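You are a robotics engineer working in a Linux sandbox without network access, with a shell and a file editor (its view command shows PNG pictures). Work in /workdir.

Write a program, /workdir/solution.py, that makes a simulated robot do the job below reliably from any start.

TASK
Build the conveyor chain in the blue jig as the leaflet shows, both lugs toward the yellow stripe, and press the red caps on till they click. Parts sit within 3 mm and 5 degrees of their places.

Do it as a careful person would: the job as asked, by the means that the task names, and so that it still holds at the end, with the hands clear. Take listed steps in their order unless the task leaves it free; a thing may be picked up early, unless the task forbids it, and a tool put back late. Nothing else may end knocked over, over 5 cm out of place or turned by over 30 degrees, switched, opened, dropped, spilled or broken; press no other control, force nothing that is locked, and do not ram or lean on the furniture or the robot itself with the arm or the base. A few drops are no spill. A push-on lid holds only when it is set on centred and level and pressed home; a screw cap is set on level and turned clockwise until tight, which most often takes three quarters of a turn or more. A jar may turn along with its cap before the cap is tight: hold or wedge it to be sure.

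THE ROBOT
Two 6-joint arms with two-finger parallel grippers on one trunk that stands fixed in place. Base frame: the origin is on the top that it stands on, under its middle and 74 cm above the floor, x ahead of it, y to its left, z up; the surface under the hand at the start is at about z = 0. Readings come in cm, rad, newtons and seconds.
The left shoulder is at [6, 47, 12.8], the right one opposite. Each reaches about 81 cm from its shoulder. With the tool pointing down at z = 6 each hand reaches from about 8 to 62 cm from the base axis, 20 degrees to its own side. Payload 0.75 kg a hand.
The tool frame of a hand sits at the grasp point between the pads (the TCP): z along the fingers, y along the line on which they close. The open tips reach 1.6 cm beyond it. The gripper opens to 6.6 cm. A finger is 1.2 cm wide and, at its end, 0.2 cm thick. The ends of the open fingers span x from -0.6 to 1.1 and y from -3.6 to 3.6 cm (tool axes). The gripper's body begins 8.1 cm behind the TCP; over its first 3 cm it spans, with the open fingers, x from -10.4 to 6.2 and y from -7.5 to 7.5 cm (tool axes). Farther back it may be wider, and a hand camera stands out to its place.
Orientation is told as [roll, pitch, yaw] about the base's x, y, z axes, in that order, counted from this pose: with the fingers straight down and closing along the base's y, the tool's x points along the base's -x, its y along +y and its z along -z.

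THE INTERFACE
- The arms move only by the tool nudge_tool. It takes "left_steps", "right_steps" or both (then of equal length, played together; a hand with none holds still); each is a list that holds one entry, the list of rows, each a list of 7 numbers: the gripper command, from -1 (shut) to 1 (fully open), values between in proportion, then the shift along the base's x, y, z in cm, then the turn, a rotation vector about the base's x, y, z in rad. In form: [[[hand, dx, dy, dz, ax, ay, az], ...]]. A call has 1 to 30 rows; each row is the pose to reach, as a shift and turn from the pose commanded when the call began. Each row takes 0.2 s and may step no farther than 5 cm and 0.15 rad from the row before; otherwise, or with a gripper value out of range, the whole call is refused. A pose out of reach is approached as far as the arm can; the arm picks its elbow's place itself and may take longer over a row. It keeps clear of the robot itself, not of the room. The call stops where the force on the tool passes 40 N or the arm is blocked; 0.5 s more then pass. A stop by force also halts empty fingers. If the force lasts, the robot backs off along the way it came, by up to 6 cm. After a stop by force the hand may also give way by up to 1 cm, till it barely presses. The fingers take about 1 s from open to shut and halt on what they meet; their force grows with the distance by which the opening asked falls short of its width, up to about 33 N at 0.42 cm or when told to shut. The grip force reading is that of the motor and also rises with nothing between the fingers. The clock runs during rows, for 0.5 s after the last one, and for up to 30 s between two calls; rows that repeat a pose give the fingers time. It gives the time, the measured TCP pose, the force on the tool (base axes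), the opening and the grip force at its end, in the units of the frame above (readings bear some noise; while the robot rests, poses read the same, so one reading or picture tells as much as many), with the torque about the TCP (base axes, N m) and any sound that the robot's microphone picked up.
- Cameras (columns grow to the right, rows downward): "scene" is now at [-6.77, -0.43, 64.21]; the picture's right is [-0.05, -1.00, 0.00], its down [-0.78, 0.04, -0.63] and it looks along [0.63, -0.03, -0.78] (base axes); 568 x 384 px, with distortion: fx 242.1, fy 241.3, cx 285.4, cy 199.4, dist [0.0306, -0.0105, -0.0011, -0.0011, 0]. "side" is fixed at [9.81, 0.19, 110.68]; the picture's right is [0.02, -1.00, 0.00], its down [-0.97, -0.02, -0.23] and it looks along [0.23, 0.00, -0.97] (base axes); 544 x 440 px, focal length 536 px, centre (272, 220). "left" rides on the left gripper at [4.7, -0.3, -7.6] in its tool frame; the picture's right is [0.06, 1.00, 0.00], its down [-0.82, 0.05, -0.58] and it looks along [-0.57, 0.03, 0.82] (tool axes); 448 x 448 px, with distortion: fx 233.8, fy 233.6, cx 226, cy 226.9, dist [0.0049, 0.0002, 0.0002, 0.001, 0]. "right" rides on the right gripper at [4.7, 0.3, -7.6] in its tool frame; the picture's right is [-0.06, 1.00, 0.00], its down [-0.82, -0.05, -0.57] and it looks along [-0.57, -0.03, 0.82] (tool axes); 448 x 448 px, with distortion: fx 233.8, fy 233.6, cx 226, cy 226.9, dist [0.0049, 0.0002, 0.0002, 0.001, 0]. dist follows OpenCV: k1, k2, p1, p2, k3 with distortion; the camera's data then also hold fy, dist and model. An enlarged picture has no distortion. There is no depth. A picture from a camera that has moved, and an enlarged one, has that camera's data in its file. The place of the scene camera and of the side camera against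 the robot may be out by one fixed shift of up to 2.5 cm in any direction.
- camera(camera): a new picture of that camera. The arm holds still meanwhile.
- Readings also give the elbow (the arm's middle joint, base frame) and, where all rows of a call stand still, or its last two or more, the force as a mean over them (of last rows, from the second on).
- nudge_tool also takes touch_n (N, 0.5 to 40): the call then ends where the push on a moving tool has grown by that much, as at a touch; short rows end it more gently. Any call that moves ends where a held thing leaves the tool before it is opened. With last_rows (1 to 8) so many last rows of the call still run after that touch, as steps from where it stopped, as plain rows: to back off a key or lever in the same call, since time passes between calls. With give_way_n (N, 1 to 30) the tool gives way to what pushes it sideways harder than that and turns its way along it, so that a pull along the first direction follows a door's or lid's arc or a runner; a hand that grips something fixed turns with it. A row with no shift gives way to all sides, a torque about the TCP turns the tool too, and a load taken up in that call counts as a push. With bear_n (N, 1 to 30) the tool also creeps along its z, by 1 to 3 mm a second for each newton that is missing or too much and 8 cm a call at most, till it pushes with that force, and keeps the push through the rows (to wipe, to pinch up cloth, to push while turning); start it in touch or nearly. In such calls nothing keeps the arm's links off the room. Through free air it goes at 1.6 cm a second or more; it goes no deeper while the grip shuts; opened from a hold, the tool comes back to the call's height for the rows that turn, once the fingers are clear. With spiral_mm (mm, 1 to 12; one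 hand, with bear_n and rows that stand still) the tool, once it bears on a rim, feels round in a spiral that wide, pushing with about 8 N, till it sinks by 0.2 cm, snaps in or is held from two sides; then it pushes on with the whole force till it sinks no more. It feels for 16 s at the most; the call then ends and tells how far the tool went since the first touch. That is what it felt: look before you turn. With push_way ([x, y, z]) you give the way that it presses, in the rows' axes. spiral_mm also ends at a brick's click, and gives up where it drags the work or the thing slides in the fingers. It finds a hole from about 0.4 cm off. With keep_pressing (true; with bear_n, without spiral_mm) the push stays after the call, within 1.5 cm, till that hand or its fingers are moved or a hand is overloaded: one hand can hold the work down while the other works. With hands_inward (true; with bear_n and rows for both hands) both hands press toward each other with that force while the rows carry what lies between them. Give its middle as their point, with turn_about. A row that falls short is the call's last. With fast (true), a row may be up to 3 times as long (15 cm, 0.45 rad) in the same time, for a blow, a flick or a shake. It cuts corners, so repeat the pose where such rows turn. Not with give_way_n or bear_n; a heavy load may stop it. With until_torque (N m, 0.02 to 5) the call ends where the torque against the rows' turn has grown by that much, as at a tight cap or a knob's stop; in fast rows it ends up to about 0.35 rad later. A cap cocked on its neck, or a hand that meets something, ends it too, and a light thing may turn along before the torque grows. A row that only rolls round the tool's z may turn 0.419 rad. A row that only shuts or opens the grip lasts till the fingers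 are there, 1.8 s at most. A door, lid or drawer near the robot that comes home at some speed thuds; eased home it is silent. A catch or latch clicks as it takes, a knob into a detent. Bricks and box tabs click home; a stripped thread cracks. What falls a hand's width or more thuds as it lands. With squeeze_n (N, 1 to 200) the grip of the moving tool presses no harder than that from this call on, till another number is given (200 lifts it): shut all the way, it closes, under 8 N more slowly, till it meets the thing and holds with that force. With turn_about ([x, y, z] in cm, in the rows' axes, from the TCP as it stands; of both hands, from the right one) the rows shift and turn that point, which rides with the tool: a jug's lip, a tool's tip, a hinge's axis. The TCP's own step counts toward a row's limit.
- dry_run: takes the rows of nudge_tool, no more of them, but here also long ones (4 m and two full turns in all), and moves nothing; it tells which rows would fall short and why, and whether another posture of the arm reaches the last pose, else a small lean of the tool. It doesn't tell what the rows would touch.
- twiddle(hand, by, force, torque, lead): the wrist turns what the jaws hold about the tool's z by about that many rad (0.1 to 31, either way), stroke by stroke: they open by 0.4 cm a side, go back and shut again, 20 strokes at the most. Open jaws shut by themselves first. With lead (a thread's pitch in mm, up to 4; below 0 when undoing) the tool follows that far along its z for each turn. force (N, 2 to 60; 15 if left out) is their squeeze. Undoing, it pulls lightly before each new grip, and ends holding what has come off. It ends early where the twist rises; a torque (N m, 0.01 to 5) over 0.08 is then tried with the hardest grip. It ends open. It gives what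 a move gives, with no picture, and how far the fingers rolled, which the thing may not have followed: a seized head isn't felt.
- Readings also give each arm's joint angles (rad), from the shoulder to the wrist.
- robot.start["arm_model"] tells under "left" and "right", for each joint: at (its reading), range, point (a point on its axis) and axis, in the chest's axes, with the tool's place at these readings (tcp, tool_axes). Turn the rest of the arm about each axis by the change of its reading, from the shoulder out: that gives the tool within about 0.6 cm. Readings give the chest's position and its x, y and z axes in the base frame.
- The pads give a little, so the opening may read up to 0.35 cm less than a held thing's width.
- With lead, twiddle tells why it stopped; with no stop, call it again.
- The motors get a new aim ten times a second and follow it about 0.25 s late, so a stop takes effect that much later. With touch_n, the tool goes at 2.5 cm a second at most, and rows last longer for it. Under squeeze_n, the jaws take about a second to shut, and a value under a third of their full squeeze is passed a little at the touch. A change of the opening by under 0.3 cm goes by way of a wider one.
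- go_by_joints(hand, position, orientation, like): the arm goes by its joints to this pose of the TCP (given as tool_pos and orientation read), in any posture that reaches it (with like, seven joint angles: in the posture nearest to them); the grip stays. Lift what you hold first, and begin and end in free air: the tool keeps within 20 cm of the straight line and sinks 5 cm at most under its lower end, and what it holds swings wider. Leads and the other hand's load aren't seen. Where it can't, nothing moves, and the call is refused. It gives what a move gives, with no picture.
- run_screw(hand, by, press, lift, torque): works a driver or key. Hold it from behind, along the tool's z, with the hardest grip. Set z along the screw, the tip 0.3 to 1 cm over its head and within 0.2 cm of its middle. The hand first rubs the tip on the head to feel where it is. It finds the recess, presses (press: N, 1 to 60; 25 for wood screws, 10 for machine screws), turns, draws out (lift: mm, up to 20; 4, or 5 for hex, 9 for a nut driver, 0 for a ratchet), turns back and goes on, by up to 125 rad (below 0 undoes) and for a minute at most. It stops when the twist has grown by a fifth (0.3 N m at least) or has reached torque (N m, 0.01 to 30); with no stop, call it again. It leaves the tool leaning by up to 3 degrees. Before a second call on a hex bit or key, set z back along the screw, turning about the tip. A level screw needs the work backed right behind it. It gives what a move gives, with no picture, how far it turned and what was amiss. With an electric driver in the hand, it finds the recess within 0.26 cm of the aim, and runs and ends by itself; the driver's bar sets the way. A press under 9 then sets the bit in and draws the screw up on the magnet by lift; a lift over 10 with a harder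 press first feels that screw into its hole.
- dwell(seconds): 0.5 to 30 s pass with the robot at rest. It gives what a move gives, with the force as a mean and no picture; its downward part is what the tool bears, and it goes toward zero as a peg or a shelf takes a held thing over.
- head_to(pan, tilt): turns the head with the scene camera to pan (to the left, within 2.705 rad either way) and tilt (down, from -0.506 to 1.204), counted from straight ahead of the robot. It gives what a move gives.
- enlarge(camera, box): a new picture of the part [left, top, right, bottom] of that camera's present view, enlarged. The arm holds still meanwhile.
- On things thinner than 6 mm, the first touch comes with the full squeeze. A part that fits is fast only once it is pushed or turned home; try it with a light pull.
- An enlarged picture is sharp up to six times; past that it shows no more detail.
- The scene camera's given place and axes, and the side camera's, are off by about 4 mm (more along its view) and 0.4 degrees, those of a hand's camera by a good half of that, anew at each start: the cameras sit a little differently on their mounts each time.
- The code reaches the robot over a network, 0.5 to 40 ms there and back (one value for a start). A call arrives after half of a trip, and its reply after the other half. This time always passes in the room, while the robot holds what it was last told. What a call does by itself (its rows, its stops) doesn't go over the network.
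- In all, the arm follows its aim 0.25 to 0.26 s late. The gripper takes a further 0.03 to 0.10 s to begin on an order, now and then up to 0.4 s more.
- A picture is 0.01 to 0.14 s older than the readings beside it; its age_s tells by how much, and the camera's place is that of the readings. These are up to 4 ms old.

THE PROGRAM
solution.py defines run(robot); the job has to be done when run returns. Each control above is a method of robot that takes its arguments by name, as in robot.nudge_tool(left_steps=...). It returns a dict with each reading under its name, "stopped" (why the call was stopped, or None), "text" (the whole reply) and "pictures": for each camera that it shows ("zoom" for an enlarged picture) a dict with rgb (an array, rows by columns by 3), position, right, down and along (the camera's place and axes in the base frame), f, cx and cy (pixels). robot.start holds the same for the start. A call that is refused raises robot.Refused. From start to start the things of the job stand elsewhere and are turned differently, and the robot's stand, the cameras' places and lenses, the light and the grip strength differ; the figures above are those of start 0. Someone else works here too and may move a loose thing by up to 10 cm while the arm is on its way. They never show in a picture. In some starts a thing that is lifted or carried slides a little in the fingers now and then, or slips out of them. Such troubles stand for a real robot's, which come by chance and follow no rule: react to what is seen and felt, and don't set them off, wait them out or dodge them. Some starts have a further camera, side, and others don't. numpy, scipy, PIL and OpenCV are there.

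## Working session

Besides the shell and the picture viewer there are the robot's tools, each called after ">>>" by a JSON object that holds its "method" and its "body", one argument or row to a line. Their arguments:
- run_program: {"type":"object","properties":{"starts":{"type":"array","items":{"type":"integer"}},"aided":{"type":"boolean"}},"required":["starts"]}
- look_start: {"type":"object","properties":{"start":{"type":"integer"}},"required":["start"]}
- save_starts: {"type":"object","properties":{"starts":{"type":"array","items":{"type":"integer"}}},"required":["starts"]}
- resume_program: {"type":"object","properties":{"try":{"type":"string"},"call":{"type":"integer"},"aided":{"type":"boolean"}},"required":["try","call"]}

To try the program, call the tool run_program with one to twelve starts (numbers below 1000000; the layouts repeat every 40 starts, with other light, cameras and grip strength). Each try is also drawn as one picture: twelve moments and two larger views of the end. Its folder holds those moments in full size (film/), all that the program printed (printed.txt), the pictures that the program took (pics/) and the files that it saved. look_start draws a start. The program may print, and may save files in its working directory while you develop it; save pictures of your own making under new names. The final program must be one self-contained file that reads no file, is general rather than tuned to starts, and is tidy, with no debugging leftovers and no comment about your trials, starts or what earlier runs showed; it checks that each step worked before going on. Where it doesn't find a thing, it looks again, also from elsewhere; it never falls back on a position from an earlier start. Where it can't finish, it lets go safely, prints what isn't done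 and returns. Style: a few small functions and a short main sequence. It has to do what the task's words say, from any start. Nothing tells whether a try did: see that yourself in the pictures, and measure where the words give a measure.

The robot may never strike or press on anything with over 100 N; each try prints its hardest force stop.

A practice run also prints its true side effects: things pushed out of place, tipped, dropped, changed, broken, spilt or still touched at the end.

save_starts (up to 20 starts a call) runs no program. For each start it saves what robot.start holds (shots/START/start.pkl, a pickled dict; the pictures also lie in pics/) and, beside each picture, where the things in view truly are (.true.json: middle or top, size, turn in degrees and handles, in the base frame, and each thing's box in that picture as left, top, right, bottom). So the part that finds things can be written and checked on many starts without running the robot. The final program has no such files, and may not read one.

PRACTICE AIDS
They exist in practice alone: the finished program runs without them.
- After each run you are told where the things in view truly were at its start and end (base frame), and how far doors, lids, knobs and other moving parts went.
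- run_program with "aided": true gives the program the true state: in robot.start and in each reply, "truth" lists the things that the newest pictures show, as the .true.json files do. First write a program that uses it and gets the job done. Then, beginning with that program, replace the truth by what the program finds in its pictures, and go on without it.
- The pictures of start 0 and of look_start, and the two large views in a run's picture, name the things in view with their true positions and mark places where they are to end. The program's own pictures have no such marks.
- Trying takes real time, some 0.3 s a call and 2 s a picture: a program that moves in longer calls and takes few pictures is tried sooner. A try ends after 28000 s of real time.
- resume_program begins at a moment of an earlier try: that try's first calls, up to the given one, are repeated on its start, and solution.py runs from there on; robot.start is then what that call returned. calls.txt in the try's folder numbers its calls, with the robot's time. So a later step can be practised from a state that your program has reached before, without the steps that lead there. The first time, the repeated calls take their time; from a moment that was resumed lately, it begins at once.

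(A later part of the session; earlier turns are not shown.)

```bash
cd /workdir && cat src/50_*.py src/60_*.py
```

```text
# ---------------------------------------------------------------- the arms

# The hand's frame lies between the fingertips: z points to the wrist, x to the camera's side.
HAND_IN_TOOL = pose((0.25, 0, 1.6), np.diag([1.0, -1, -1]))
TOOL_IN_HAND = inverse(HAND_IN_TOOL)
WRIST_IN_HAND = TOOL_IN_HAND @ shift(z=-19.98)
UPPER_ARM, FOREARM, KINK = np.hypot(30, 5.955), 30.0, np.arctan2(5.955, 30)
LOWEST = np.array([-3.0, -1.75, KINK + 0.2, -3.0, 0.1, -3.0])
HIGHEST = np.array([3.0, 1.2, 3.05, 3.0, 2.15, 3.0])
STICTION = np.array([0.005, 0.014, 0.005, 0.001, 0.0005, 0.003])
SAG = np.array([0, 0.014, 0.008, 0, 0, 0])
STIFFNESS = np.array([4000, 20000, 20000, 1200, 5000, 800])  # N cm / rad
WIDEST = 6.6
FINGER = np.array([(-0.6, -0.04, -0.05), (0.6, -0.04, -0.05), (0.65, 0.3, -0.05), (2.5, 2.1, 7), (1.5, 3, 8.5), (-1.5, -0.04, 8)])


def forward(shoulder, joints):
    """The hand's pose at the joint angles."""
    waist, lift, elbow, roll, bend, spin = joints
    return (pose(shoulder) @ turn("z", waist) @ turn("y", lift + KINK) @ shift(z=UPPER_ARM) @ turn("y", elbow - KINK)
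            @ shift(z=FOREARM) @ turn("z", roll) @ turn("y", bend) @ turn("z", spin) @ inverse(WRIST_IN_HAND))


def backward(shoulder, hand):
    """The joint angles for a pose of the hand; the elbow is straight where it is too far."""
    x, y, z = (hand @ WRIST_IN_HAND)[:3, 3] - shoulder
    cosine = np.clip((x * x + y * y + z * z - UPPER_ARM ** 2 - FOREARM ** 2) / (2 * UPPER_ARM * FOREARM), -1, 1)
    waist, elbow = np.arctan2(y, x), np.arccos(cosine)
    lift = np.arctan2(np.hypot(x, y), z) - np.arctan2(FOREARM * np.sin(elbow), UPPER_ARM + FOREARM * cosine)
    wrist = turn("y", -lift - elbow) @ turn("z", -waist) @ hand @ WRIST_IN_HAND
    return np.array([waist, lift - KINK, elbow + KINK, np.arctan2(wrist[1, 2], wrist[0, 2]), lean(wrist),
                     np.arctan2(wrist[2, 1], -wrist[2, 0])])


class Arm:
    """An arm that learns, from its camera, by how much its joints and its base are off their readings."""

    def __init__(self, robot, side):
        self.robot, self.side, self.sign = robot, side, 1 if side == "left" else -1
        self.shoulder = np.array([6, 47 * self.sign, 12.8])
        self.errors = np.zeros(9)
        self.doubt = np.diag(np.r_[np.radians([0.5, 0.4, 0.4, 2.5, 2.5, 2.5]), 1, 1, 0.3] ** 2)
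        self.read(robot.start)
        self.aim, self.opening = self.joints - SAG, WIDEST
        self.load, self.handle, self.heard = None, None, set()
        self.mount = TOOL_IN_HAND @ inverse(self.tool) @ camera_of(robot.start["pictures"][side])
        self.home = shift(25, 40 * self.sign, 23) @ turn("z", np.pi)

    def read(self, reply):
        axes = Rotation.from_euler("xyz", reply[self.side + "_orientation"]).as_matrix() @ np.diag([-1, 1, -1])
        self.tool = pose(reply[self.side + "_tool_pos"], axes)
        self.joints = backward(self.shoulder, self.tool @ HAND_IN_TOOL)
        self.width = reply[self.side + "_grip_width"]

    def hand_at(self, joints, errors=None):
        errors = self.errors if errors is None else errors
        return forward(self.shoulder + errors[6:], joints + errors[:6])

    def joints_for(self, hand):
        return backward(self.shoulder + self.errors[6:], hand) - self.errors[:6]

    @property
    def hand(self):
        return self.hand_at(self.joints)

    def links(self, joints):
        """The outermost points of the upper arm and the forearm."""
        upper = pose(self.shoulder + self.errors[6:]) @ turn("z", joints[0]) @ turn("y", joints[1])
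        fore = upper @ turn("y", KINK) @ shift(z=UPPER_ARM) @ turn("y", joints[2] - KINK)
        return np.vstack([apply(upper, [(1.3, -4.7, 31.7), (1.3, 4.7, 31.7), (-1, -2, 31.7), (-1, 2, 31.7)]),
                          apply(fore, list(product([0], (-3.5, 3.5), (12, 18, 24, 30))))])

    def distance_from_base(self, hand, points):
        """How near points of the hand come to the axis of the arm's base, as the robot reckons it."""
        points = apply(forward(self.shoulder, self.joints_for(hand)), points)
        return np.hypot(*(points[abs(points[:, 2] - 5) < 3.5] - self.shoulder)[:, :2].T).min(initial=99)

    def jacobian(self):
        return np.array([difference(self.hand_at(self.joints + step), self.hand) for step in 1e-4 * np.eye(6)]).T / 1e-4

    def steps(self, start, aims):
        """The tool's shifts and turns from one aim of the motors to others."""
        first, *tools = (forward(self.shoulder, joints) @ TOOL_IN_HAND for joints in [start, *aims])
        return np.array([difference(tool, first) for tool in tools])

    def play(self, postures):
        """Drives the arm through the postures, and checks that it was not stopped and has kept its load."""
        aims = [self.aim]
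        for aim in np.clip(np.array(postures) - SAG, LOWEST, HIGHEST):
            sizes = np.linalg.norm(self.steps(aims[-1], [aim]).reshape(2, 3), axis=1) / (4.5, 0.14)
            aims += list(np.linspace(aims[-1], aim, int(sizes.max()) + 2)[1:])
        for batch in np.array_split(aims[1:], len(aims) // 31 + 1):
            rows = np.insert(self.steps(self.aim, batch), 0, 2 * self.opening / WIDEST - 1, axis=1)
            reply = self.robot.nudge_tool(**{self.side + "_steps": [rows.tolist()]})
            self.heard |= {sound for sound in ("snap", "pop") if sound in str(reply.get("heard"))}
            short = reply["stopped"] or "out of reach" in reply["text"]
            self.read(self.robot.dwell(seconds=1) if short else reply)
            self.aim = self.joints - SAG if short else batch[-1]
            if self.load and self.width < 0.35 * self.handle.width:
                name, self.load = self.load.kind.name, None
                raise Trouble(f"the {name} slipped out of the fingers")
            if short:
                raise Trouble(f"the {self.side} arm fell short ({reply['stopped'] or 'out of reach'})")

    def way(self, start, goal, pace):
        """Postures along which the wrist goes straight and the fingertips rise or sink evenly."""
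        first, last = self.joints_for(start), self.joints_for(goal)
        ends = [np.r_[(hand @ WRIST_IN_HAND)[:2, 3], hand[2, 3]] for hand in (start, goal)]
        hands = []
        for share in np.linspace(0, 1, 17):
            hand = self.hand_at(first + share * (last - first))
            hands.append(shift(*ends[0] + share * (ends[1] - ends[0]) - np.r_[(hand @ WRIST_IN_HAND)[:2, 3], hand[2, 3]]) @ hand)
        steps = np.array([difference(*pair) for pair in zip(hands[1:], hands)]).reshape(-1, 2, 3)
        rows = np.r_[0, np.cumsum((np.linalg.norm(steps, axis=2) / (pace, 0.12)).max(1))]
        marks = np.linspace(0, rows[-1], int(rows[-1]) + 2)[1:]
        return np.array([np.interp(marks, rows, angles) for angles in zip(*map(self.joints_for, hands))]).T

    def move(self, goal, pace=3.5):
        """Moves the hand, aiming ahead of each joint by what it will hang back."""
        postures = self.way(self.hand, goal, pace)
        leads = STICTION * np.clip(np.diff([self.joints, *postures], axis=0) * len(postures) / 0.003, -1, 1)
        self.play([self.joints + leads[0], *postures + leads, postures[-1] + leads[-1]])
        if np.linalg.norm((self.hand - goal)[:3, 3]) > 2.5:
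            raise Trouble(f"something is in the way of the {self.side} hand")

    def settle(self, goal, within):
        """Comes down onto a pose in free air, each joint from a known side, and corrects the aim till it is met."""
        target = self.joints_for(goal)
        rise = self.joints_for(shift(z=0.4) @ goal) - target
        side, last, correction = np.copysign(1, rise), np.zeros(3), 0
        start, end = target + rise + side * (STICTION + 0.005), target - side * STICTION
        for gain in 0.9, 0.8, 0.6, 0.5, 0.5, 0.5:
            self.play([start, *np.linspace(start, end, 3), end])
            miss, more = difference(self.hand, goal), gain * (self.joints - target)
            if miss[:3] @ last > (within + 0.45) ** 2 or np.linalg.norm(self.jacobian()[:3] @ (correction + more)) > 1.6:
                self.aim = self.aim - correction
                raise Trouble(f"something is in the way of the {self.side} hand")
            self.aim, correction, last = self.aim + more, correction + more, miss[:3]
            if np.hypot(*miss[:2]) < within and abs(miss[2]) < within + 0.08 and np.linalg.norm(miss[3:]) < within / 5:
                return

    def lower(self, goal, point=(0, 0, 0)):
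        """Sinks by short steps, which press only lightly, and tells how far above its goal a point came to rest."""
        height = apply(self.hand - goal, point)[2]
        while True:
            wanted = max(height - 0.9, -0.35)
            self.move(shift(z=wanted) @ goal, 0.4)
            height = apply(self.hand - goal, point)[2]
            if height > wanted + 0.35 or wanted < -0.1:
                return height

    def press(self, forces):
        """Pushes straight down with each force in turn, till something snaps."""
        rest, give = self.joints, -self.jacobian()[2] / STIFFNESS
        for force in forces:
            if "snap" not in self.heard:
                self.play([rest + give * (force - 3), rest + give * force, rest + give * force])

    def grip(self, opening):
        """Eases off where the hand stands, and opens or shuts the fingers."""
        self.opening = opening
        self.play([self.joints] * 2)

    def release(self):
        self.grip(0)
        self.load = None
        self.grip(self.handle.opening)
        self.move(shift(z=2.5) @ self.hand, 0.8)

    def look(self, point, radius):
        """An enlarged picture of what lies within the radius of a point, with the fingers masked."""
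        camera = self.hand @ self.mount
        whole = self.robot.start["pictures"][self.side]
        seen, size = apply(inverse(camera), point), np.array(whole["rgb"].shape[1::-1])
        half = np.clip(whole["f"] * radius / seen[2], size.min() / 8, size.min() / 2)
        middle = np.clip(whole["f"] * seen[:2] / seen[2] + (whole["cx"], whole["cy"]), half, size - half)
        box = np.r_[middle - half, middle + half].astype(int).tolist()
        picture = self.robot.enlarge(camera=self.side, box=box)["pictures"]["zoom"]
        view = View(picture["rgb"], picture["f"], lens_of(picture)[0][:2, 2], camera)
        for side in -1, 1:
            view.mask(apply(self.hand, (FINGER + (0, self.width / 2, 0)) * (1, side, 1)))
        return view

    def learn(self, view, shape, guess, leeway, hidden=None):
        """Fits a thing whose pose is known to within the leeway, and corrects the arm and the view by it."""
        hand, near = self.hand, pose(np.r_[self.hand[:2, 3], guess[2, 3]])
        effect = np.array([untwist(inverse(near) @ hand @ inverse(self.hand_at(self.joints, self.errors + step)) @ near)
                           for step in 1e-4 * np.eye(9)]).T / 1e-4
        expected = effect @ self.doubt @ effect.T + leeway + spread(0.25, 0.25, 0.25, 0.6, 0.6, 0.6)
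        found = fit(view, shape, guess, expected, near, hidden)
        if found.support > SURE and found.offset @ np.linalg.solve(expected, found.offset) < 25:
            gain = self.doubt @ effect.T @ np.linalg.inv(expected)
            self.errors = self.errors + gain @ found.offset
            self.doubt = self.doubt - gain @ (expected - found.covariance) @ gain.T
            correction = self.hand @ inverse(hand)
            view.camera, found.pose = correction @ view.camera, correction @ found.pose
        return found

    def check_mount(self, views):
        """Corrects the camera's place on the hand by where the views show the fingers."""
        fits = [fit(View(view.rgb, view.focal, view.centre, view.camera), finger_shape(self.width), view.camera @ inverse(self.mount),
                    spread(0.25, 0.25, 0.45, 0.3, 0.3, 0.3), view.camera) for view in views]
        self.mount = self.mount @ inverse(twist(np.median([found.offset for found in fits], axis=0)))
# ---------------------------------------------------------------- what is known of the bench

def behind(view, shape, place, margin=0.05):
    """A test for the points that a thing hides in a view."""
    back = inverse(place)
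    return lambda points: shape.hides(apply(back, points), (back @ view.camera)[:3, 3], margin)


def either(*tests):
    return lambda points: np.any([test(points) for test in tests], axis=0)


def blocks(shape, place):
    """A shape's solids as obstacles: (pose, half sizes, rounding of the upright edges)."""
    return [(place @ shift(x, y, (bottom + top) / 2), (length, width, (top - bottom) / 2 + 0.1), rounding)
            for x, y, length, width, rounding, bottom, top, _ in shape.solids]


class Obstacles:
    """Things to keep clear of, and poses of the hand that led to trouble."""

    def __init__(self, boxes, shunned=()):
        self.shunned = shunned
        places, sizes, roundings = zip(*boxes)
        self.backs = np.array([inverse(place) for place in places])
        self.sizes, self.roundings = np.array(sizes)[:, None], np.array(roundings)[:, None]

    def distance(self, points):
        out = np.abs(points @ self.backs[:, :3, :3].transpose(0, 2, 1) + self.backs[:, None, :3, 3]) - self.sizes
        aside = np.hypot(*np.maximum(out[..., :2], 0).transpose(2, 0, 1)) + np.minimum(out[..., :2].max(2), 0) - self.roundings
        both = np.array([aside, out[..., 2]])
        return (np.hypot(*np.maximum(both, 0)) + np.minimum(both.max(0), 0)).min(0)


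class Bench:
    """The jig, the parts built into it (in its frame) and the loose parts, as the scene camera places them."""

    def __init__(self, robot):
        self.robot, self.arms = robot, [Arm(robot, "left"), Arm(robot, "right")]
        self.jig = self.leaflet = self.eye = None
        self.built, self.tried, self.loose, self.rack, self.overviews = [], [], [], [], []
        self.stale = True  # whether the loose parts have to be found anew
        self.doubted = []  # parts that may not be what or where they seem
        self.shunned = []  # poses of the hand that led to trouble
        self.pegs = {seat: np.array([seat * PITCH, 0]) for seat in ROLLER.seats}

    def chain(self):
        shape = JIG
        for kind, seat in self.built:
            shape = shape.plus(kind.shape, self.seat(kind, seat))
        return shape

    def seat(self, kind, seat):
        """A part's place in the jig's frame, by the pins and posts as they were last seen."""
        if kind in ROUND:
            return shift(*self.pegs[seat], kind.level)
        first, last = self.pegs[seat - 0.5], self.pegs[seat + 0.5]
        return shift(*(first + last) / 2, kind.level) @ turn("z", np.arctan2(*(last - first)[::-1]))

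    def build_in(self, kind, seat, found):
        """Notes that a part is in, and where the pins stand by its pose."""
        self.built.append((kind, seat))
        for end in (-0.5, 0.5):
            if kind is PIN_LINK:
                self.pegs[seat + end] = apply(found, (end * PITCH, 0, 0))[:2]
            elif kind is BUSH_LINK and abs(seat + end) < 2:
                self.pegs[seat + end] = np.array([(seat + end) * PITCH, apply(found, (end * PITCH, 0, 0))[1]])
                self.pegs[seat + 3 * end][0] = (seat + 3 * end) * PITCH

    def open_seats(self, kind):
        return [seat for seat in kind.seats if (kind, seat) not in self.built]

    def missing(self):
        have = [part.kind for part in self.loose]
        return [kind for kind in KINDS for _ in range(len(self.open_seats(kind)) - have.count(kind))]

    def covered(self, view):
        """A test for the points that lie behind the jig or the leaflet in a view."""
        sheet = apply(self.leaflet, [(-21, 0, 0), (21, 0, 0), (21, 19, 33), (-21, 19, 33)]) - view.camera[:3, 3]
        normals = np.cross(sheet, np.roll(sheet, 1, axis=0))
        return either(behind(view, self.chain(), self.jig), lambda points: ((points - view.camera[:3, 3]) @ normals.T > 0).all(1))

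    def fixtures(self):
        """The fixed things around the jig and the robot's own fixed parts, as obstacles."""
        x, y = self.jig[:2, 3]
        leaflet = self.leaflet @ turn("x", -np.pi / 6) @ shift(0, 8, 19), (21, 8, 19), 0
        walls = (self.leaflet @ shift(y=30), (100, 10, 100), 0), (shift(y=y - 75), (100, 10, 100), 0)
        sill, tray = (shift(y=y - 72), (100, 10, 12), 0), (shift(x + 2.3, y + 50.5), (5.7, 7.5, 4), 0)
        pole = (shift(), (0, 0, 3), 5.5), (shift(-6), (5, 0, 70), 4)
        bases = [(shift(*arm.shoulder[:2] + arm.errors[6:8]), (0, 0, top), radius)
                 for arm in self.arms for top, radius in ((2, 10.2), (8, 7), (20, 5))]
        return [leaflet, *walls, sill, tray, *pole, *bases]

    def obstacles(self, without=None):
        boxes = self.fixtures() + self.rack + blocks(self.chain(), self.jig)
        for part in self.loose:
            if part is not without:
                boxes += blocks(part.kind.shape, part.pose)
        return Obstacles(boxes, self.shunned)

    def scene_views(self):
        """Views of the table from the head, with their heights counted from the jig's foot."""
        for pan in 0.0, 0.25, -0.25:
            view = panorama(self.robot, pan)
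            if self.jig is None:
                jig = find_jig(view)
                if jig is None:
                    continue
                self.eye = view.camera[:3, 3] - (0, 0, jig[2, 3])
                self.jig = shift(*jig[:2, 3]) @ turn("z", heading(jig))
            view.camera[2, 3] = self.eye[2]
            if self.leaflet is None:
                self.leaflet = find_leaflet(view, self.jig)
            if not pan or not self.overviews:
                self.overviews[1:] = [view]
            yield view

    def search(self, views):
        """Goes through the views till every part is accounted for."""
        for view in views:
            fixtures = Obstacles(self.fixtures())
            hidden = either(self.covered(view), lambda points: fixtures.distance(points) < 0.3)
            self.loose += find_parts(view, self.missing(), self.loose + self.doubted, hidden)
            if not self.missing():
                break

    def suspect_spots(self):
        """Where a lost part may be: where one was doubted, and where something new is on the table."""
        known = self.loose + self.doubted + [Part(kind, self.jig @ self.seat(kind, seat)) for kind, seat in self.built]
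        return [part.pose[:2, 3] for part in self.doubted[::-1]] + find_changes(self.overviews[0], self.overviews[-1], known)[:6]

    def identify(self, view, kind, spot):
        """Notes the part if a close view shows it near a spot: on the table, leaning on the jig or on top of it."""
        obstacles, ray = self.obstacles(), (self.eye - (*spot, 1)) / (self.eye[2] - 1)
        levels = [(0, 0)]
        if (abs(apply(inverse(self.jig), (*spot, 0))) < (25, 8, 1)).all():
            levels += [(1, -0.35), (1, 0.35), (1.9, 0), (3, -0.5), (3, 0.5), (4.4, 0)]
        places = [pose((*spot, 0) + z * ray) @ turn("y", slope) for z, slope in levels]
        for found in find_lying(view, kind, places, self.covered(view), lambda points: obstacles.distance(points) < 0.05):
            if found.support > SURE:
                self.loose.append(Part(kind, found.pose, flat=False))
```

```bash
cd /workdir && cat src/65_*.py src/70_*.py
```

```text
# ---------------------------------------------------------------- choosing how to hold a part

CRUISE = 10.0
BEARABLE = 25.0  # the greatest awkwardness that is put up with
BODY = np.array([*product((-3, 3), (-7.5, -3.7, 0, 3.7, 7.5), [9.7]), *product((-3, 3), (-7.5, 7.5), [13]), (6, 0, 8), (6, 0, 11),
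                 *product((-11, -7), (-2.5, 2.5), (11, 15)), *product((-3, 3), (-3, 3), [24])])


@dataclass
class Grasp:
    cost: float
    arm: Arm
    handle: Handle
    attitude: np.ndarray  # the hand's axes in the frame of the part
    taken: float          # which of its like turns the part is taken to lie in
    turned: float         # by how much it ends turned on its place

    def hand(self, place, back=0.0):
        """The hand's pose on the part at a place, drawn back along the fingers."""
        return place @ hold(self.handle, self.attitude, place) @ shift(z=back)


def hold(handle, attitude, place):
    """The hand's pose in the frame of a part that lies at a place, as deep as the part and the table allow."""
    held = shift(*handle.middle) @ attitude
    return held @ shift(z=-min((hand[2, 3] - 0.52 * abs(hand[2, 0]) - floor) / max(hand[2, 2], 0.8)
                               for hand, floor in ((held, handle.bottom), (place @ held, -0.1))))


def finger_points(handle):
    """Points around the room that the fingers sweep as they close on a handle."""
    z = np.arange(0, 8.1, 0.8)
    back, front, thickness = (np.interp(z, (0, 1.6, 4, 8), sizes)
                              for sizes in ((-0.55, -0.85, -2.3, -4), (0.55, 0.9, 1.6, 2.5), (0.2, 0.55, 1.3, 2.6)))
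    inner, outer = handle.width / 2 + 0 * z, handle.opening / 2 + thickness
    return np.vstack([np.c_[x, side * y, z] for x, y, side in product((back, 0 * z, front), (inner, outer), (-1, 1))])


def raised(hand, height=CRUISE):
    """The hand lifted to a height: straight up, or back along its fingers where an arm's base is near."""
    way = hand[:3, 2] / hand[2, 2] if np.hypot(hand[0, 3] - 6, abs(hand[1, 3]) - 47) < 16 else np.array([0, 0, 1])
    return shift(*way * max(0, height - hand[2, 3])) @ hand


def strain(arm, hand, ease, obstacles):
    """A cost that grows as the joints come within the ease of their limits, or the arm near an obstacle."""
    joints = arm.joints_for(hand)
    room = np.minimum(joints - LOWEST, HIGHEST - joints)
    gap = obstacles.distance(arm.links(joints)).min() if room.min() > 0.1 else 0
    return 12 * (np.maximum(ease - room, 0) ** 2).sum() + 0.5 * joints[3] ** 2 + 0.2 * max(4 - gap, 0) ** 2 if gap > 1 else np.inf


def awkwardness(arm, hand, fingers, obstacles):
    """The cost of working with the hand at a pose, and of coming and going."""
    cost = strain(arm, hand, (0, 0, 0.75, 0, 0.55, 0.3), obstacles) if lean(hand) < 0.85 else np.inf
    if cost == np.inf:
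        return cost
    cost += max(strain(arm, raised(stop), (0, 0, 0.45, 0, 0.4, 0.2), obstacles) for stop in (hand, hand @ shift(z=7)))
    cost += sum(2 * np.exp(-((difference(hand, other) / (4, 4, 20, 0.4, 0.4, 0.6)) ** 2).sum()) for other in obstacles.shunned)
    gap = obstacles.distance(apply(hand, fingers)).min()
    cost += 4 * max(0.5 - gap, 0) ** 2 + 30 * max(0.15 - gap, 0)
    body = apply(hand, BODY)
    gap = min(obstacles.distance(body).min(), body[:, 2].min())
    cost += 0.3 * max(4 - gap, 0) ** 2 + 20 * max(1 - gap, 0)
    return cost + 4 * max(12.5 - arm.distance_from_base(hand, fingers), 0) ** 2


def like_turns(kind):
    return np.arange(kind.turns) * 2 * np.pi / kind.turns


def best_grasp(arms, kind, source, target, obstacles):
    """The least awkward way for one of the arms to take a part at the source and set it down at the target."""
    handle, turns, grasps = kind.handles[0], like_turns(kind), []
    fingers = finger_points(handle)
    for arm, angle, tilt in product(arms, np.radians(handle.angles), np.radians(handle.tilts)):
        attitude = turn("z", angle) @ turn("y", -tilt)
        held = hold(handle, attitude, source)
        take, give = (np.array([awkwardness(arm, place @ turn("z", turned) @ held, fingers, obstacles) for turned in turns])
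                      for place in (source, shift(z=0.3) @ target))
        cost = take.min() + give.min() + (5 if kind is CAP else 3) * (tilt - 0.05) ** 2 + 0.3 * np.sin(2 * angle) ** 2
        grasps.append(Grasp(cost, arm, handle, attitude, turns[take.argmin()], turns[give.argmin()]))
    return min(grasps, key=lambda grasp: grasp.cost)


def rescuing_grasp(arms, part, obstacles):
    """The best way to take a part however it lies; the more the hand is over its top, the better."""
    grasps = []
    for handle in part.kind.handles:
        fingers = finger_points(handle)
        for arm, angle, tilt, taken in product(arms, np.radians(handle.angles), np.radians(handle.tilts), like_turns(part.kind)):
            attitude, place = turn("z", angle) @ turn("y", -tilt), part.pose @ turn("z", taken)
            hand = place @ hold(handle, attitude, place)
            cost = awkwardness(arm, hand, fingers, obstacles) + 3 * abs(tilt) + 2 * lean(hand) ** 2 + 20 * hand[2, 1] ** 2
            grasps.append(Grasp(cost - 3 * lean(place), arm, handle, attitude, taken, 0))
    return min(grasps, key=lambda grasp: grasp.cost)


def free_places(kind, angles, obstacles):
    """Places for a part on the table between the arms, each with a cost for being cramped."""
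    spots = np.array(list(product(np.arange(12, 30, 2.0), np.arange(-24, 25, 2.0), [0.5])))
    crowding = np.maximum(kind.radius + 2 - obstacles.distance(spots), 0) ** 2 + (spots[:, 1] / 15) ** 4 + 0.002 * (spots[:, 0] - 18) ** 2
    for spot, angle in product(spots[np.argsort(crowding)[:4]], angles):
        place = shift(*spot[:2]) @ turn("z", angle)
        gap = obstacles.distance(apply(place, kind.shape.edges[::4, :3])).min()
        yield 2 * max(1.5 - gap, 0) ** 2, place


def relay_place(arms, part, target, obstacles):
    """The free place from which a part is best taken anew, and the cost of going by it."""
    places = free_places(part.kind, np.arange(0, 2 * np.pi / part.kind.turns, np.pi / 4), obstacles)
    return min(((cost + sum(best_grasp(arms, part.kind, *ends, obstacles).cost for ends in ((part.pose, place), (place, target))), place)
                for cost, place in places), key=lambda option: option[0])


def lying(kind, roll):
    """The pose of a part that is rolled about its x and just touches the table, with its middle over the origin."""
    points = apply(turn("x", roll), kind.shape.edges[:, :3])
    return shift(y=-points[:, 1].mean(), z=0.05 - points[:, 2].min()) @ turn("x", roll)


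def resting_place(arm, obstacles):
    """The free place where an arm can best lay down the part that it holds, as upright as may be."""
    load, fingers, options = arm.load, finger_points(arm.handle), []
    for (cost, place), roll in product(free_places(load.kind, np.arange(12) * np.pi / 6, obstacles), np.radians(range(-135, 136, 15))):
        place = place @ lying(load.kind, roll)
        hand = place @ inverse(load.pose)
        options.append((cost + awkwardness(arm, hand, fingers, obstacles) + 5 * abs(roll) + 2 * lean(hand) ** 2, place))
    return min(options, key=lambda option: option[0])[1]


def lookout(arms, spot, obstacles):
    """An arm, and a pose of its hand from which its camera sees a spot."""
    fingers = finger_points(ROLLER.handles[0])
    hands = [shift(*spot[:2], 2) @ turn("z", angle) @ turn("y", -tilt) @ shift(z=9)
             for angle, tilt in product(np.arange(12) * np.pi / 6, np.radians(UPRIGHT))]
    return min(((awkwardness(arm, hand, fingers, obstacles) + lean(hand) ** 2, arm, hand) for arm, hand in product(arms, hands)),
               key=lambda option: option[0])


def route(arm, start, goal, obstacles):
    """The stops of a way with room to spare: straight, or over the open middle of the table."""
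    def room(stops):
        postures = np.vstack([arm.way(*leg, 3) for leg in zip([start, *stops], stops)])
        gaps = [obstacles.distance(np.vstack([arm.links(joints), apply(arm.hand_at(joints), points)])).min() for joints in postures]
        return min(2.5, *gaps) - 20 * abs(postures - np.clip(postures, LOWEST, HIGHEST)).max() - 0.2 * len(stops)

    points = np.vstack([BODY, finger_points(ROLLER.handles[0])])
    middle = arm.joints_for(shift(26, 22 * arm.sign, 12))
    first, last = (arm.hand_at(np.r_[middle[:5], arm.joints_for(hand)[5]]) for hand in (start, goal))
    return max([goal], [first, goal], [last, goal], [first, last, goal], key=room)
# ---------------------------------------------------------------- moving about

def travel(bench, arm, goal):
    """Takes the other arm out of the way, then goes up, across and down."""
    for other in bench.arms:
        if other is not arm:
            park(bench, other)
    if arm.hand[2, 3] < CRUISE - 1.5:
        arm.move(raised(arm.hand), 1.5)
    for stop in route(arm, arm.hand, raised(goal), bench.obstacles()):
        arm.move(stop)
    if goal[2, 3] <= CRUISE:
        arm.settle(goal, 0.8)


def park(bench, arm):
    if np.linalg.norm(difference(arm.home, arm.hand)[:3]) > 6:
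        travel(bench, arm, arm.home)


def calibrate(bench, arm):
    """Lets an arm learn its errors from a few looks at the jig."""
    x, y = bench.jig[:2, 3]
    looks = []
    for dx, dy, z, angle in (0, 15, 11, 1.7), (2, 14, 10, 3.1), (0, 15, 10, 4.6):
        travel(bench, arm, shift(x + dx, y + arm.sign * dy, z) @ turn("z", arm.sign * angle))
        looks.append((arm.joints, arm.look(apply(arm.hand, (1, 0, -4)), 9)))
    arm.check_mount([view for _, view in looks])
    supports = []
    for arm.joints, view in looks:
        view.camera = arm.hand @ arm.mount
        supports.append(arm.learn(view, JIG, bench.jig, 0).support)
    if np.median(supports) < SURE:
        raise Trouble(f"the {arm.side} hand's camera does not see the jig")


def hand_views(bench):
    """Views of the table around the jig from the hands."""
    for arm, (dx, dy) in product(bench.arms, ((4, 17), (-10, 17))):
        arm.opening = WIDEST
        travel(bench, arm, shift(*bench.jig[:2, 3] + (dx, arm.sign * dy), 15) @ turn("z", -arm.sign * np.pi / 2) @ turn("y", -0.6))
        yield arm.look(apply(arm.hand, (0, 0, -5)), 50)


def survey(bench):
    """Finds the jig and the loose parts with the head, and with the hands what the head does not see."""
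    bench.loose = []
    bench.search(bench.scene_views())
    if bench.jig is None:
        raise Trouble("the jig is not found")
    for arm in bench.arms[::-1]:
        if not arm.errors.any():
            calibrate(bench, arm)
    if bench.missing():
        bench.search(hand_views(bench))
    bench.rack = bench.rack or [(part.pose @ shift(x, 0, -0.7), (0.4, 4, 0.7), 0)
                                for part in bench.loose if part.kind is INNER_PLATE for x in (-2.3, 2.3)]


# ---------------------------------------------------------------- handling the parts

NEARLY = spread(0.12, 0.12, 0.12, 0.25, 0.25, 0.3)
ROUGHLY = spread(0.4, 0.4, 0.4, 4, 4, 4)


def seen(found, name):
    if found.support < SURE:
        raise Trouble(f"the {name} is not seen where it should be")
    return found.pose


def locate(bench, arm, part):
    """The pose of a loose part under the hand. One that seems to lie on the rack may lie farther off, on the table."""
    kind, ray = part.kind, part.pose[:3, 3] - bench.eye
    view = arm.look(part.pose[:3, 3], kind.radius + 3)
    leeway = spread(0.4, 0.4, 0, 0, 0, 0 if kind in ROUND else 3) if part.flat else ROUGHLY
    found = arm.learn(view, kind.shape, part.pose, leeway, bench.covered(view))
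    if found.support < SURE and kind.stock:
        found = arm.learn(view, kind.shape, shift(*ray * -part.pose[2, 3] / ray[2]) @ part.pose, leeway, bench.covered(view))
    if found.support < SURE:
        bench.doubted.append(part)
    return seen(found, kind.name)


def pick(bench, part, grasp):
    """Takes a loose part."""
    arm, kind = grasp.arm, part.kind
    part.pose = part.pose @ turn("z", grasp.taken)
    travel(bench, arm, grasp.hand(part.pose, 7))
    place = locate(bench, arm, part)
    arm.handle, arm.opening = grasp.handle, grasp.handle.opening
    arm.move(grasp.hand(place, 2.5), 1.5)
    arm.settle(grasp.hand(place, 2), 0.3)
    view = arm.look(place[:3, 3], kind.radius + 1.5)
    place = seen(fit(view, kind.shape, place, NEARLY, hidden=bench.covered(view)), kind.name)
    arm.settle(grasp.hand(place, 0.6), 0.12)
    arm.move(grasp.hand(place), 0.4)
    note('PICK', kind.name, untwist(inverse(grasp.hand(place)) @ arm.hand) * [1, 1, 1, 57, 57, 57])
    arm.grip(0)
    if abs(arm.width - grasp.handle.width + 0.1) > 0.26:
        raise Trouble(f"the fingers missed the {kind.name}")
    bench.loose.remove(part)
    held = inverse(arm.hand) @ place
    arm.load = Part(kind, shift(y=-apply(held, grasp.handle.middle)[1]) @ held)


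def see_load(arm, view):
    """Finds how the held part lies in the fingers now; it may have slid."""
    load = arm.load
    fits = [fit(view, load.kind.shape, arm.hand @ load.pose, leeway, arm.hand)
            for leeway in (spread(0.15, 0.08, 0.15, 1, 2, 1.5), spread(0.5, 0.08, 0.6, 1.5, 8, 4))]
    load.pose = inverse(arm.hand) @ seen(fits[int(fits[1].support > fits[0].support + 0.05)], f"held {load.kind.name}")
    note('HELD', untwist(load.pose) * [1, 1, 1, 57, 57, 57])


def put_down(bench, arm, place):
    """Lays the held part on the table. One that is let go askew has to be found anew."""
    load, goal = arm.load, place @ inverse(arm.load.pose)
    travel(bench, arm, shift(z=6) @ goal)
    arm.move(shift(z=2) @ goal, 1.5)
    arm.lower(shift(z=-0.5) @ goal)
    bench.loose.append(Part(load.kind, place))
    bench.stale |= lean(place) > 0.1
    arm.release()


def align(bench, arm, place):
    """Brings the held part right above its place in the jig's frame, and returns the jig's pose as the hand sees it."""
    chain, load, jig = bench.chain(), arm.load, None
    for _ in range(5):
        view = arm.look(apply(arm.hand, load.pose[:3, 3] + (0.7, 0, 0)), 6.5)
        see_load(arm, arm.look(arm.hand[:3, 3], 2.5) if load.kind is CAP else view)
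        hidden = behind(view, load.kind.shape, arm.hand @ load.pose)
        jig = seen(arm.learn(view, chain, bench.jig, 0, hidden) if jig is None else fit(view, chain, jig, NEARLY, jig @ place, hidden), "jig")
        hover = jig @ shift(z=load.kind.depth + 0.4) @ place
        miss = difference(hover, arm.hand @ load.pose)
        note('ALIGN', miss * [1, 1, 1, 57, 57, 57])
        miss = np.linalg.norm(miss * (1, 1, 0.3, 2, 2, HALF))
        if load.kind in (ROLLER, INNER_PLATE) and (arm.hand @ load.pose)[2, 3] > PIN_TOP:
            arm.settle(raised(hover, PIN_TOP + 0.4) @ inverse(load.pose), 0.2)
        if miss > 0.08:
            arm.settle(hover @ inverse(load.pose), 0.07)
        if miss < 0.2:
            return jig
    raise Trouble(f"the {load.kind.name} does not come to rest above its place")


def inspect(bench, arm, kind, place, jig):
    """The jig's pose, and in its frame the pose of the part that should be at a place."""
    chain, view = bench.chain(), arm.look((jig @ place)[:3, 3], 7)
    jig = seen(fit(view, chain, jig, NEARLY, jig @ place, behind(view, kind.shape, jig @ place)), "jig")
    hidden = behind(view, chain, jig, -0.03)
    found = fit(view, kind.shape, jig @ place, spread(0.1, 0.1, 0.2, 1.5, 1.5, 1), hidden=hidden)
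    stuck = fit(view, kind.shape, jig @ shift(z=kind.depth / 3) @ place, spread(0.2, 0.2, kind.depth / 3, 3, 6, 2), hidden=hidden)
    found = stuck if stuck.support > found.support + 0.08 else found
    note('SEATED', kind.name, place[0, 3] / PITCH, difference(inverse(jig) @ found.pose, place) * [1, 1, 1, 57, 57, 57], found.support)
    return jig, inverse(jig) @ seen(found, kind.name)


def tap(arm, top):
    """Presses a cap home with the shut fingertips."""
    goal = pose(top, arm.hand[:3, :3])
    arm.grip(0)
    arm.settle(shift(z=0.5) @ goal, 0.1)
    arm.lower(goal)
    arm.press((10, 16, 22, 27, 32))
    arm.grip(0)
    arm.move(shift(z=2) @ arm.hand, 0.8)
    arm.grip(3)


def confirm(bench, arm, kind, seat, jig):
    """Checks that a part sits in its place, a cap pressed home. One that does not is a loose part again."""
    place = bench.seat(kind, seat)
    jig, found = inspect(bench, arm, kind, place, jig)
    if kind is CAP and "snap" not in arm.heard:
        tap(arm, apply(jig @ found, (0, 0, 1.45)))
        jig, found = inspect(bench, arm, kind, place, jig)
    if "snap" in arm.heard or abs(spine(Part(kind, found)) - spine(Part(kind, place))).max() < 0.25:
        bench.build_in(kind, seat, found)
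    else:
        bench.loose.append(Part(kind, bench.jig @ found, flat=False))


def insert(bench, arm, seat, turned):
    """Sets the held part into its place. At the last try it is let go as soon as it is on its guides."""
    load, kind = arm.load, arm.load.kind
    place = bench.seat(kind, seat) @ turn("z", turned)
    bench.tried.append((kind, seat))
    arm.heard.discard("snap")
    travel(bench, arm, bench.jig @ raised(place, 8) @ inverse(load.pose))
    for limit in 1, 1, 1, 3:
        jig = align(bench, arm, place)
        height = arm.lower(jig @ place @ inverse(load.pose), load.pose[:3, 3])
        note('REST', kind.name, difference(inverse(jig) @ arm.hand @ load.pose, place) * [1, 1, 1, 57, 57, 57])
        if height < min(limit, 0.8 * kind.depth - 0.07):
            break
        arm.move(shift(z=kind.depth - height + 1) @ arm.hand, 0.5)
    else:
        raise Trouble(f"the {kind.name} does not go in")
    if kind is CAP:
        arm.press((10, 15, 20, 24))
    arm.release()
    confirm(bench, arm, kind, seat, jig)


def choose_part(bench, kind, seat):
    """The loose part for a seat: one that lies on the jig, or else the one in the like order along it."""
    parts = sorted((part for part in bench.loose if part.kind is kind), key=lambda part: (inverse(bench.jig) @ part.pose)[0, 3])
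    if not parts:
        raise Trouble(f"no further {kind.name} is found")
    strays = [part for part in parts if not part.flat]
    return (strays or parts[:1 + sum(other < seat for other in bench.open_seats(kind))])[-1]


def advance(bench, kind, seat):
    """Takes a part one step toward its seat: into the jig, or to where a hand can take it there."""
    part, target = choose_part(bench, kind, seat), bench.jig @ bench.seat(kind, seat)
    obstacles = bench.obstacles(part)
    grasp = best_grasp(bench.arms, kind, part.pose, target, obstacles)
    cost, place = relay_place(bench.arms, part, target, obstacles) if grasp.cost > 3 else (np.inf, None)
    note('PART', kind.name, seat, part.pose[:3, 3], grasp.arm.side, grasp.cost, np.degrees([np.arcsin(grasp.attitude[2, 0]), heading(grasp.attitude), grasp.turned]), cost)
    if min(cost, grasp.cost) > BEARABLE:
        grasp = rescuing_grasp(bench.arms, part, obstacles)
        note('RESCUE', grasp.cost, grasp.arm.side, untwist(part.pose), untwist(grasp.attitude))
        if grasp.cost > BEARABLE:
            raise Trouble(f"the {kind.name} is out of reach")
        pick(bench, part, grasp)
        put_down(bench, grasp.arm, resting_place(grasp.arm, obstacles))
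    elif cost + 1 < grasp.cost:
        grasp = best_grasp(bench.arms, kind, part.pose, place, obstacles)
        pick(bench, part, grasp)
        put_down(bench, grasp.arm, place @ turn("z", grasp.turned))
    else:
        pick(bench, part, grasp)
        insert(bench, grasp.arm, seat, grasp.turned)


# ---------------------------------------------------------------- recovering from trouble

def clear_hands(bench):
    """Lays down what the hands hold and takes them out of the way."""
    for arm in sorted(bench.arms * 3, key=lambda arm: arm.hand[2, 3]):
        try:
            if arm.load:
                put_down(bench, arm, resting_place(arm, bench.obstacles()))
            if arm.opening == 0:
                arm.grip(min(arm.width + 1.2, WIDEST))
            park(bench, arm)
        except (Trouble, bench.robot.Refused) as trouble:
            print(f"While clearing the hands, {trouble}.")


def revisit(bench, kind, seat):
    """Looks whether a lost part has got into its place."""
    place = bench.jig @ bench.seat(kind, seat)
    grasp = best_grasp(bench.arms, kind, place, place, bench.obstacles())
    arm = grasp.arm
    arm.opening = grasp.handle.opening
    arm.heard.discard("snap")
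    travel(bench, arm, raised(grasp.hand(place @ turn("z", grasp.taken)), 8.5))
    view = arm.look(place[:3, 3], 8)
    jig = arm.learn(view, bench.chain(), bench.jig, 0, behind(view, kind.shape, place))
    with suppress(Trouble):
        confirm(bench, arm, kind, seat, seen(jig, "jig"))


def seek(bench, kind):
    """Looks closely for a lost part: in the places tried for it, then at suspect spots."""
    for seat in bench.open_seats(kind):
        if (kind, seat) in bench.tried and kind in bench.missing():
            revisit(bench, kind, seat)
    for spot in bench.suspect_spots():
        cost, arm, hand = lookout(bench.arms, spot, bench.obstacles())
        note('SPOT', spot, cost)
        if cost < BEARABLE and kind in bench.missing():
            arm.opening = WIDEST
            travel(bench, arm, hand)
            bench.identify(arm.look((*spot, 1), 9), kind, spot)


def take_stock(bench, kind):
    """Finds all loose parts anew. One of the kind that turns up in a new place may have fallen over."""
    clear_hands(bench)
    before = bench.loose if bench.overviews else None
    survey(bench)
    for part in bench.loose[:]:
        if part.kind is kind and before is not None and all(np.linalg.norm((part.pose - old.pose)[:2, 3]) > 1 or lean(old.pose) > 0.1 for old in before):
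            bench.loose.remove(part)
            bench.doubted.append(part)
    if kind in bench.missing():
        seek(bench, kind)
    bench.stale = False


def complete(bench, kind, seat):
    """Works on one seat till its part is in, and looks anew after each trouble."""
    bench.doubted = []
    for _ in range(10):
        try:
            if bench.stale:
                take_stock(bench, kind)
            if seat in bench.open_seats(kind):
                advance(bench, kind, seat)
        except (Trouble, bench.robot.Refused) as trouble:
            print(f"Looking again, as {trouble}.")
            note('TROUBLE', trouble)
            bench.shunned.append(min((arm.hand for arm in bench.arms), key=lambda hand: hand[2, 3]))
            bench.stale = True
        if seat not in bench.open_seats(kind):
            return
    raise Trouble(f"a {kind.name} could not be put in")


def secure_caps(bench):
    """Goes over the caps again if one was heard to come off."""
    if any("pop" in arm.heard for arm in bench.arms):
        bench.built, bench.stale = [(kind, seat) for kind, seat in bench.built if kind is not CAP], True
        for seat in CAP.seats:
            complete(bench, CAP, seat)


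def run(robot):
    bench = Bench(robot)
    try:
        for arm in bench.arms:
            arm.move(arm.home)
        for kind in KINDS:
            for seat in kind.seats:
                complete(bench, kind, seat)
        secure_caps(bench)
    except Trouble as trouble:
        undone = ", ".join(f"{len(bench.open_seats(kind))} x {kind.name}" for kind in KINDS if bench.open_seats(kind))
        print(f"Not finished, as {trouble}. Still to put in: {undone}.")
    clear_hands(bench)
```

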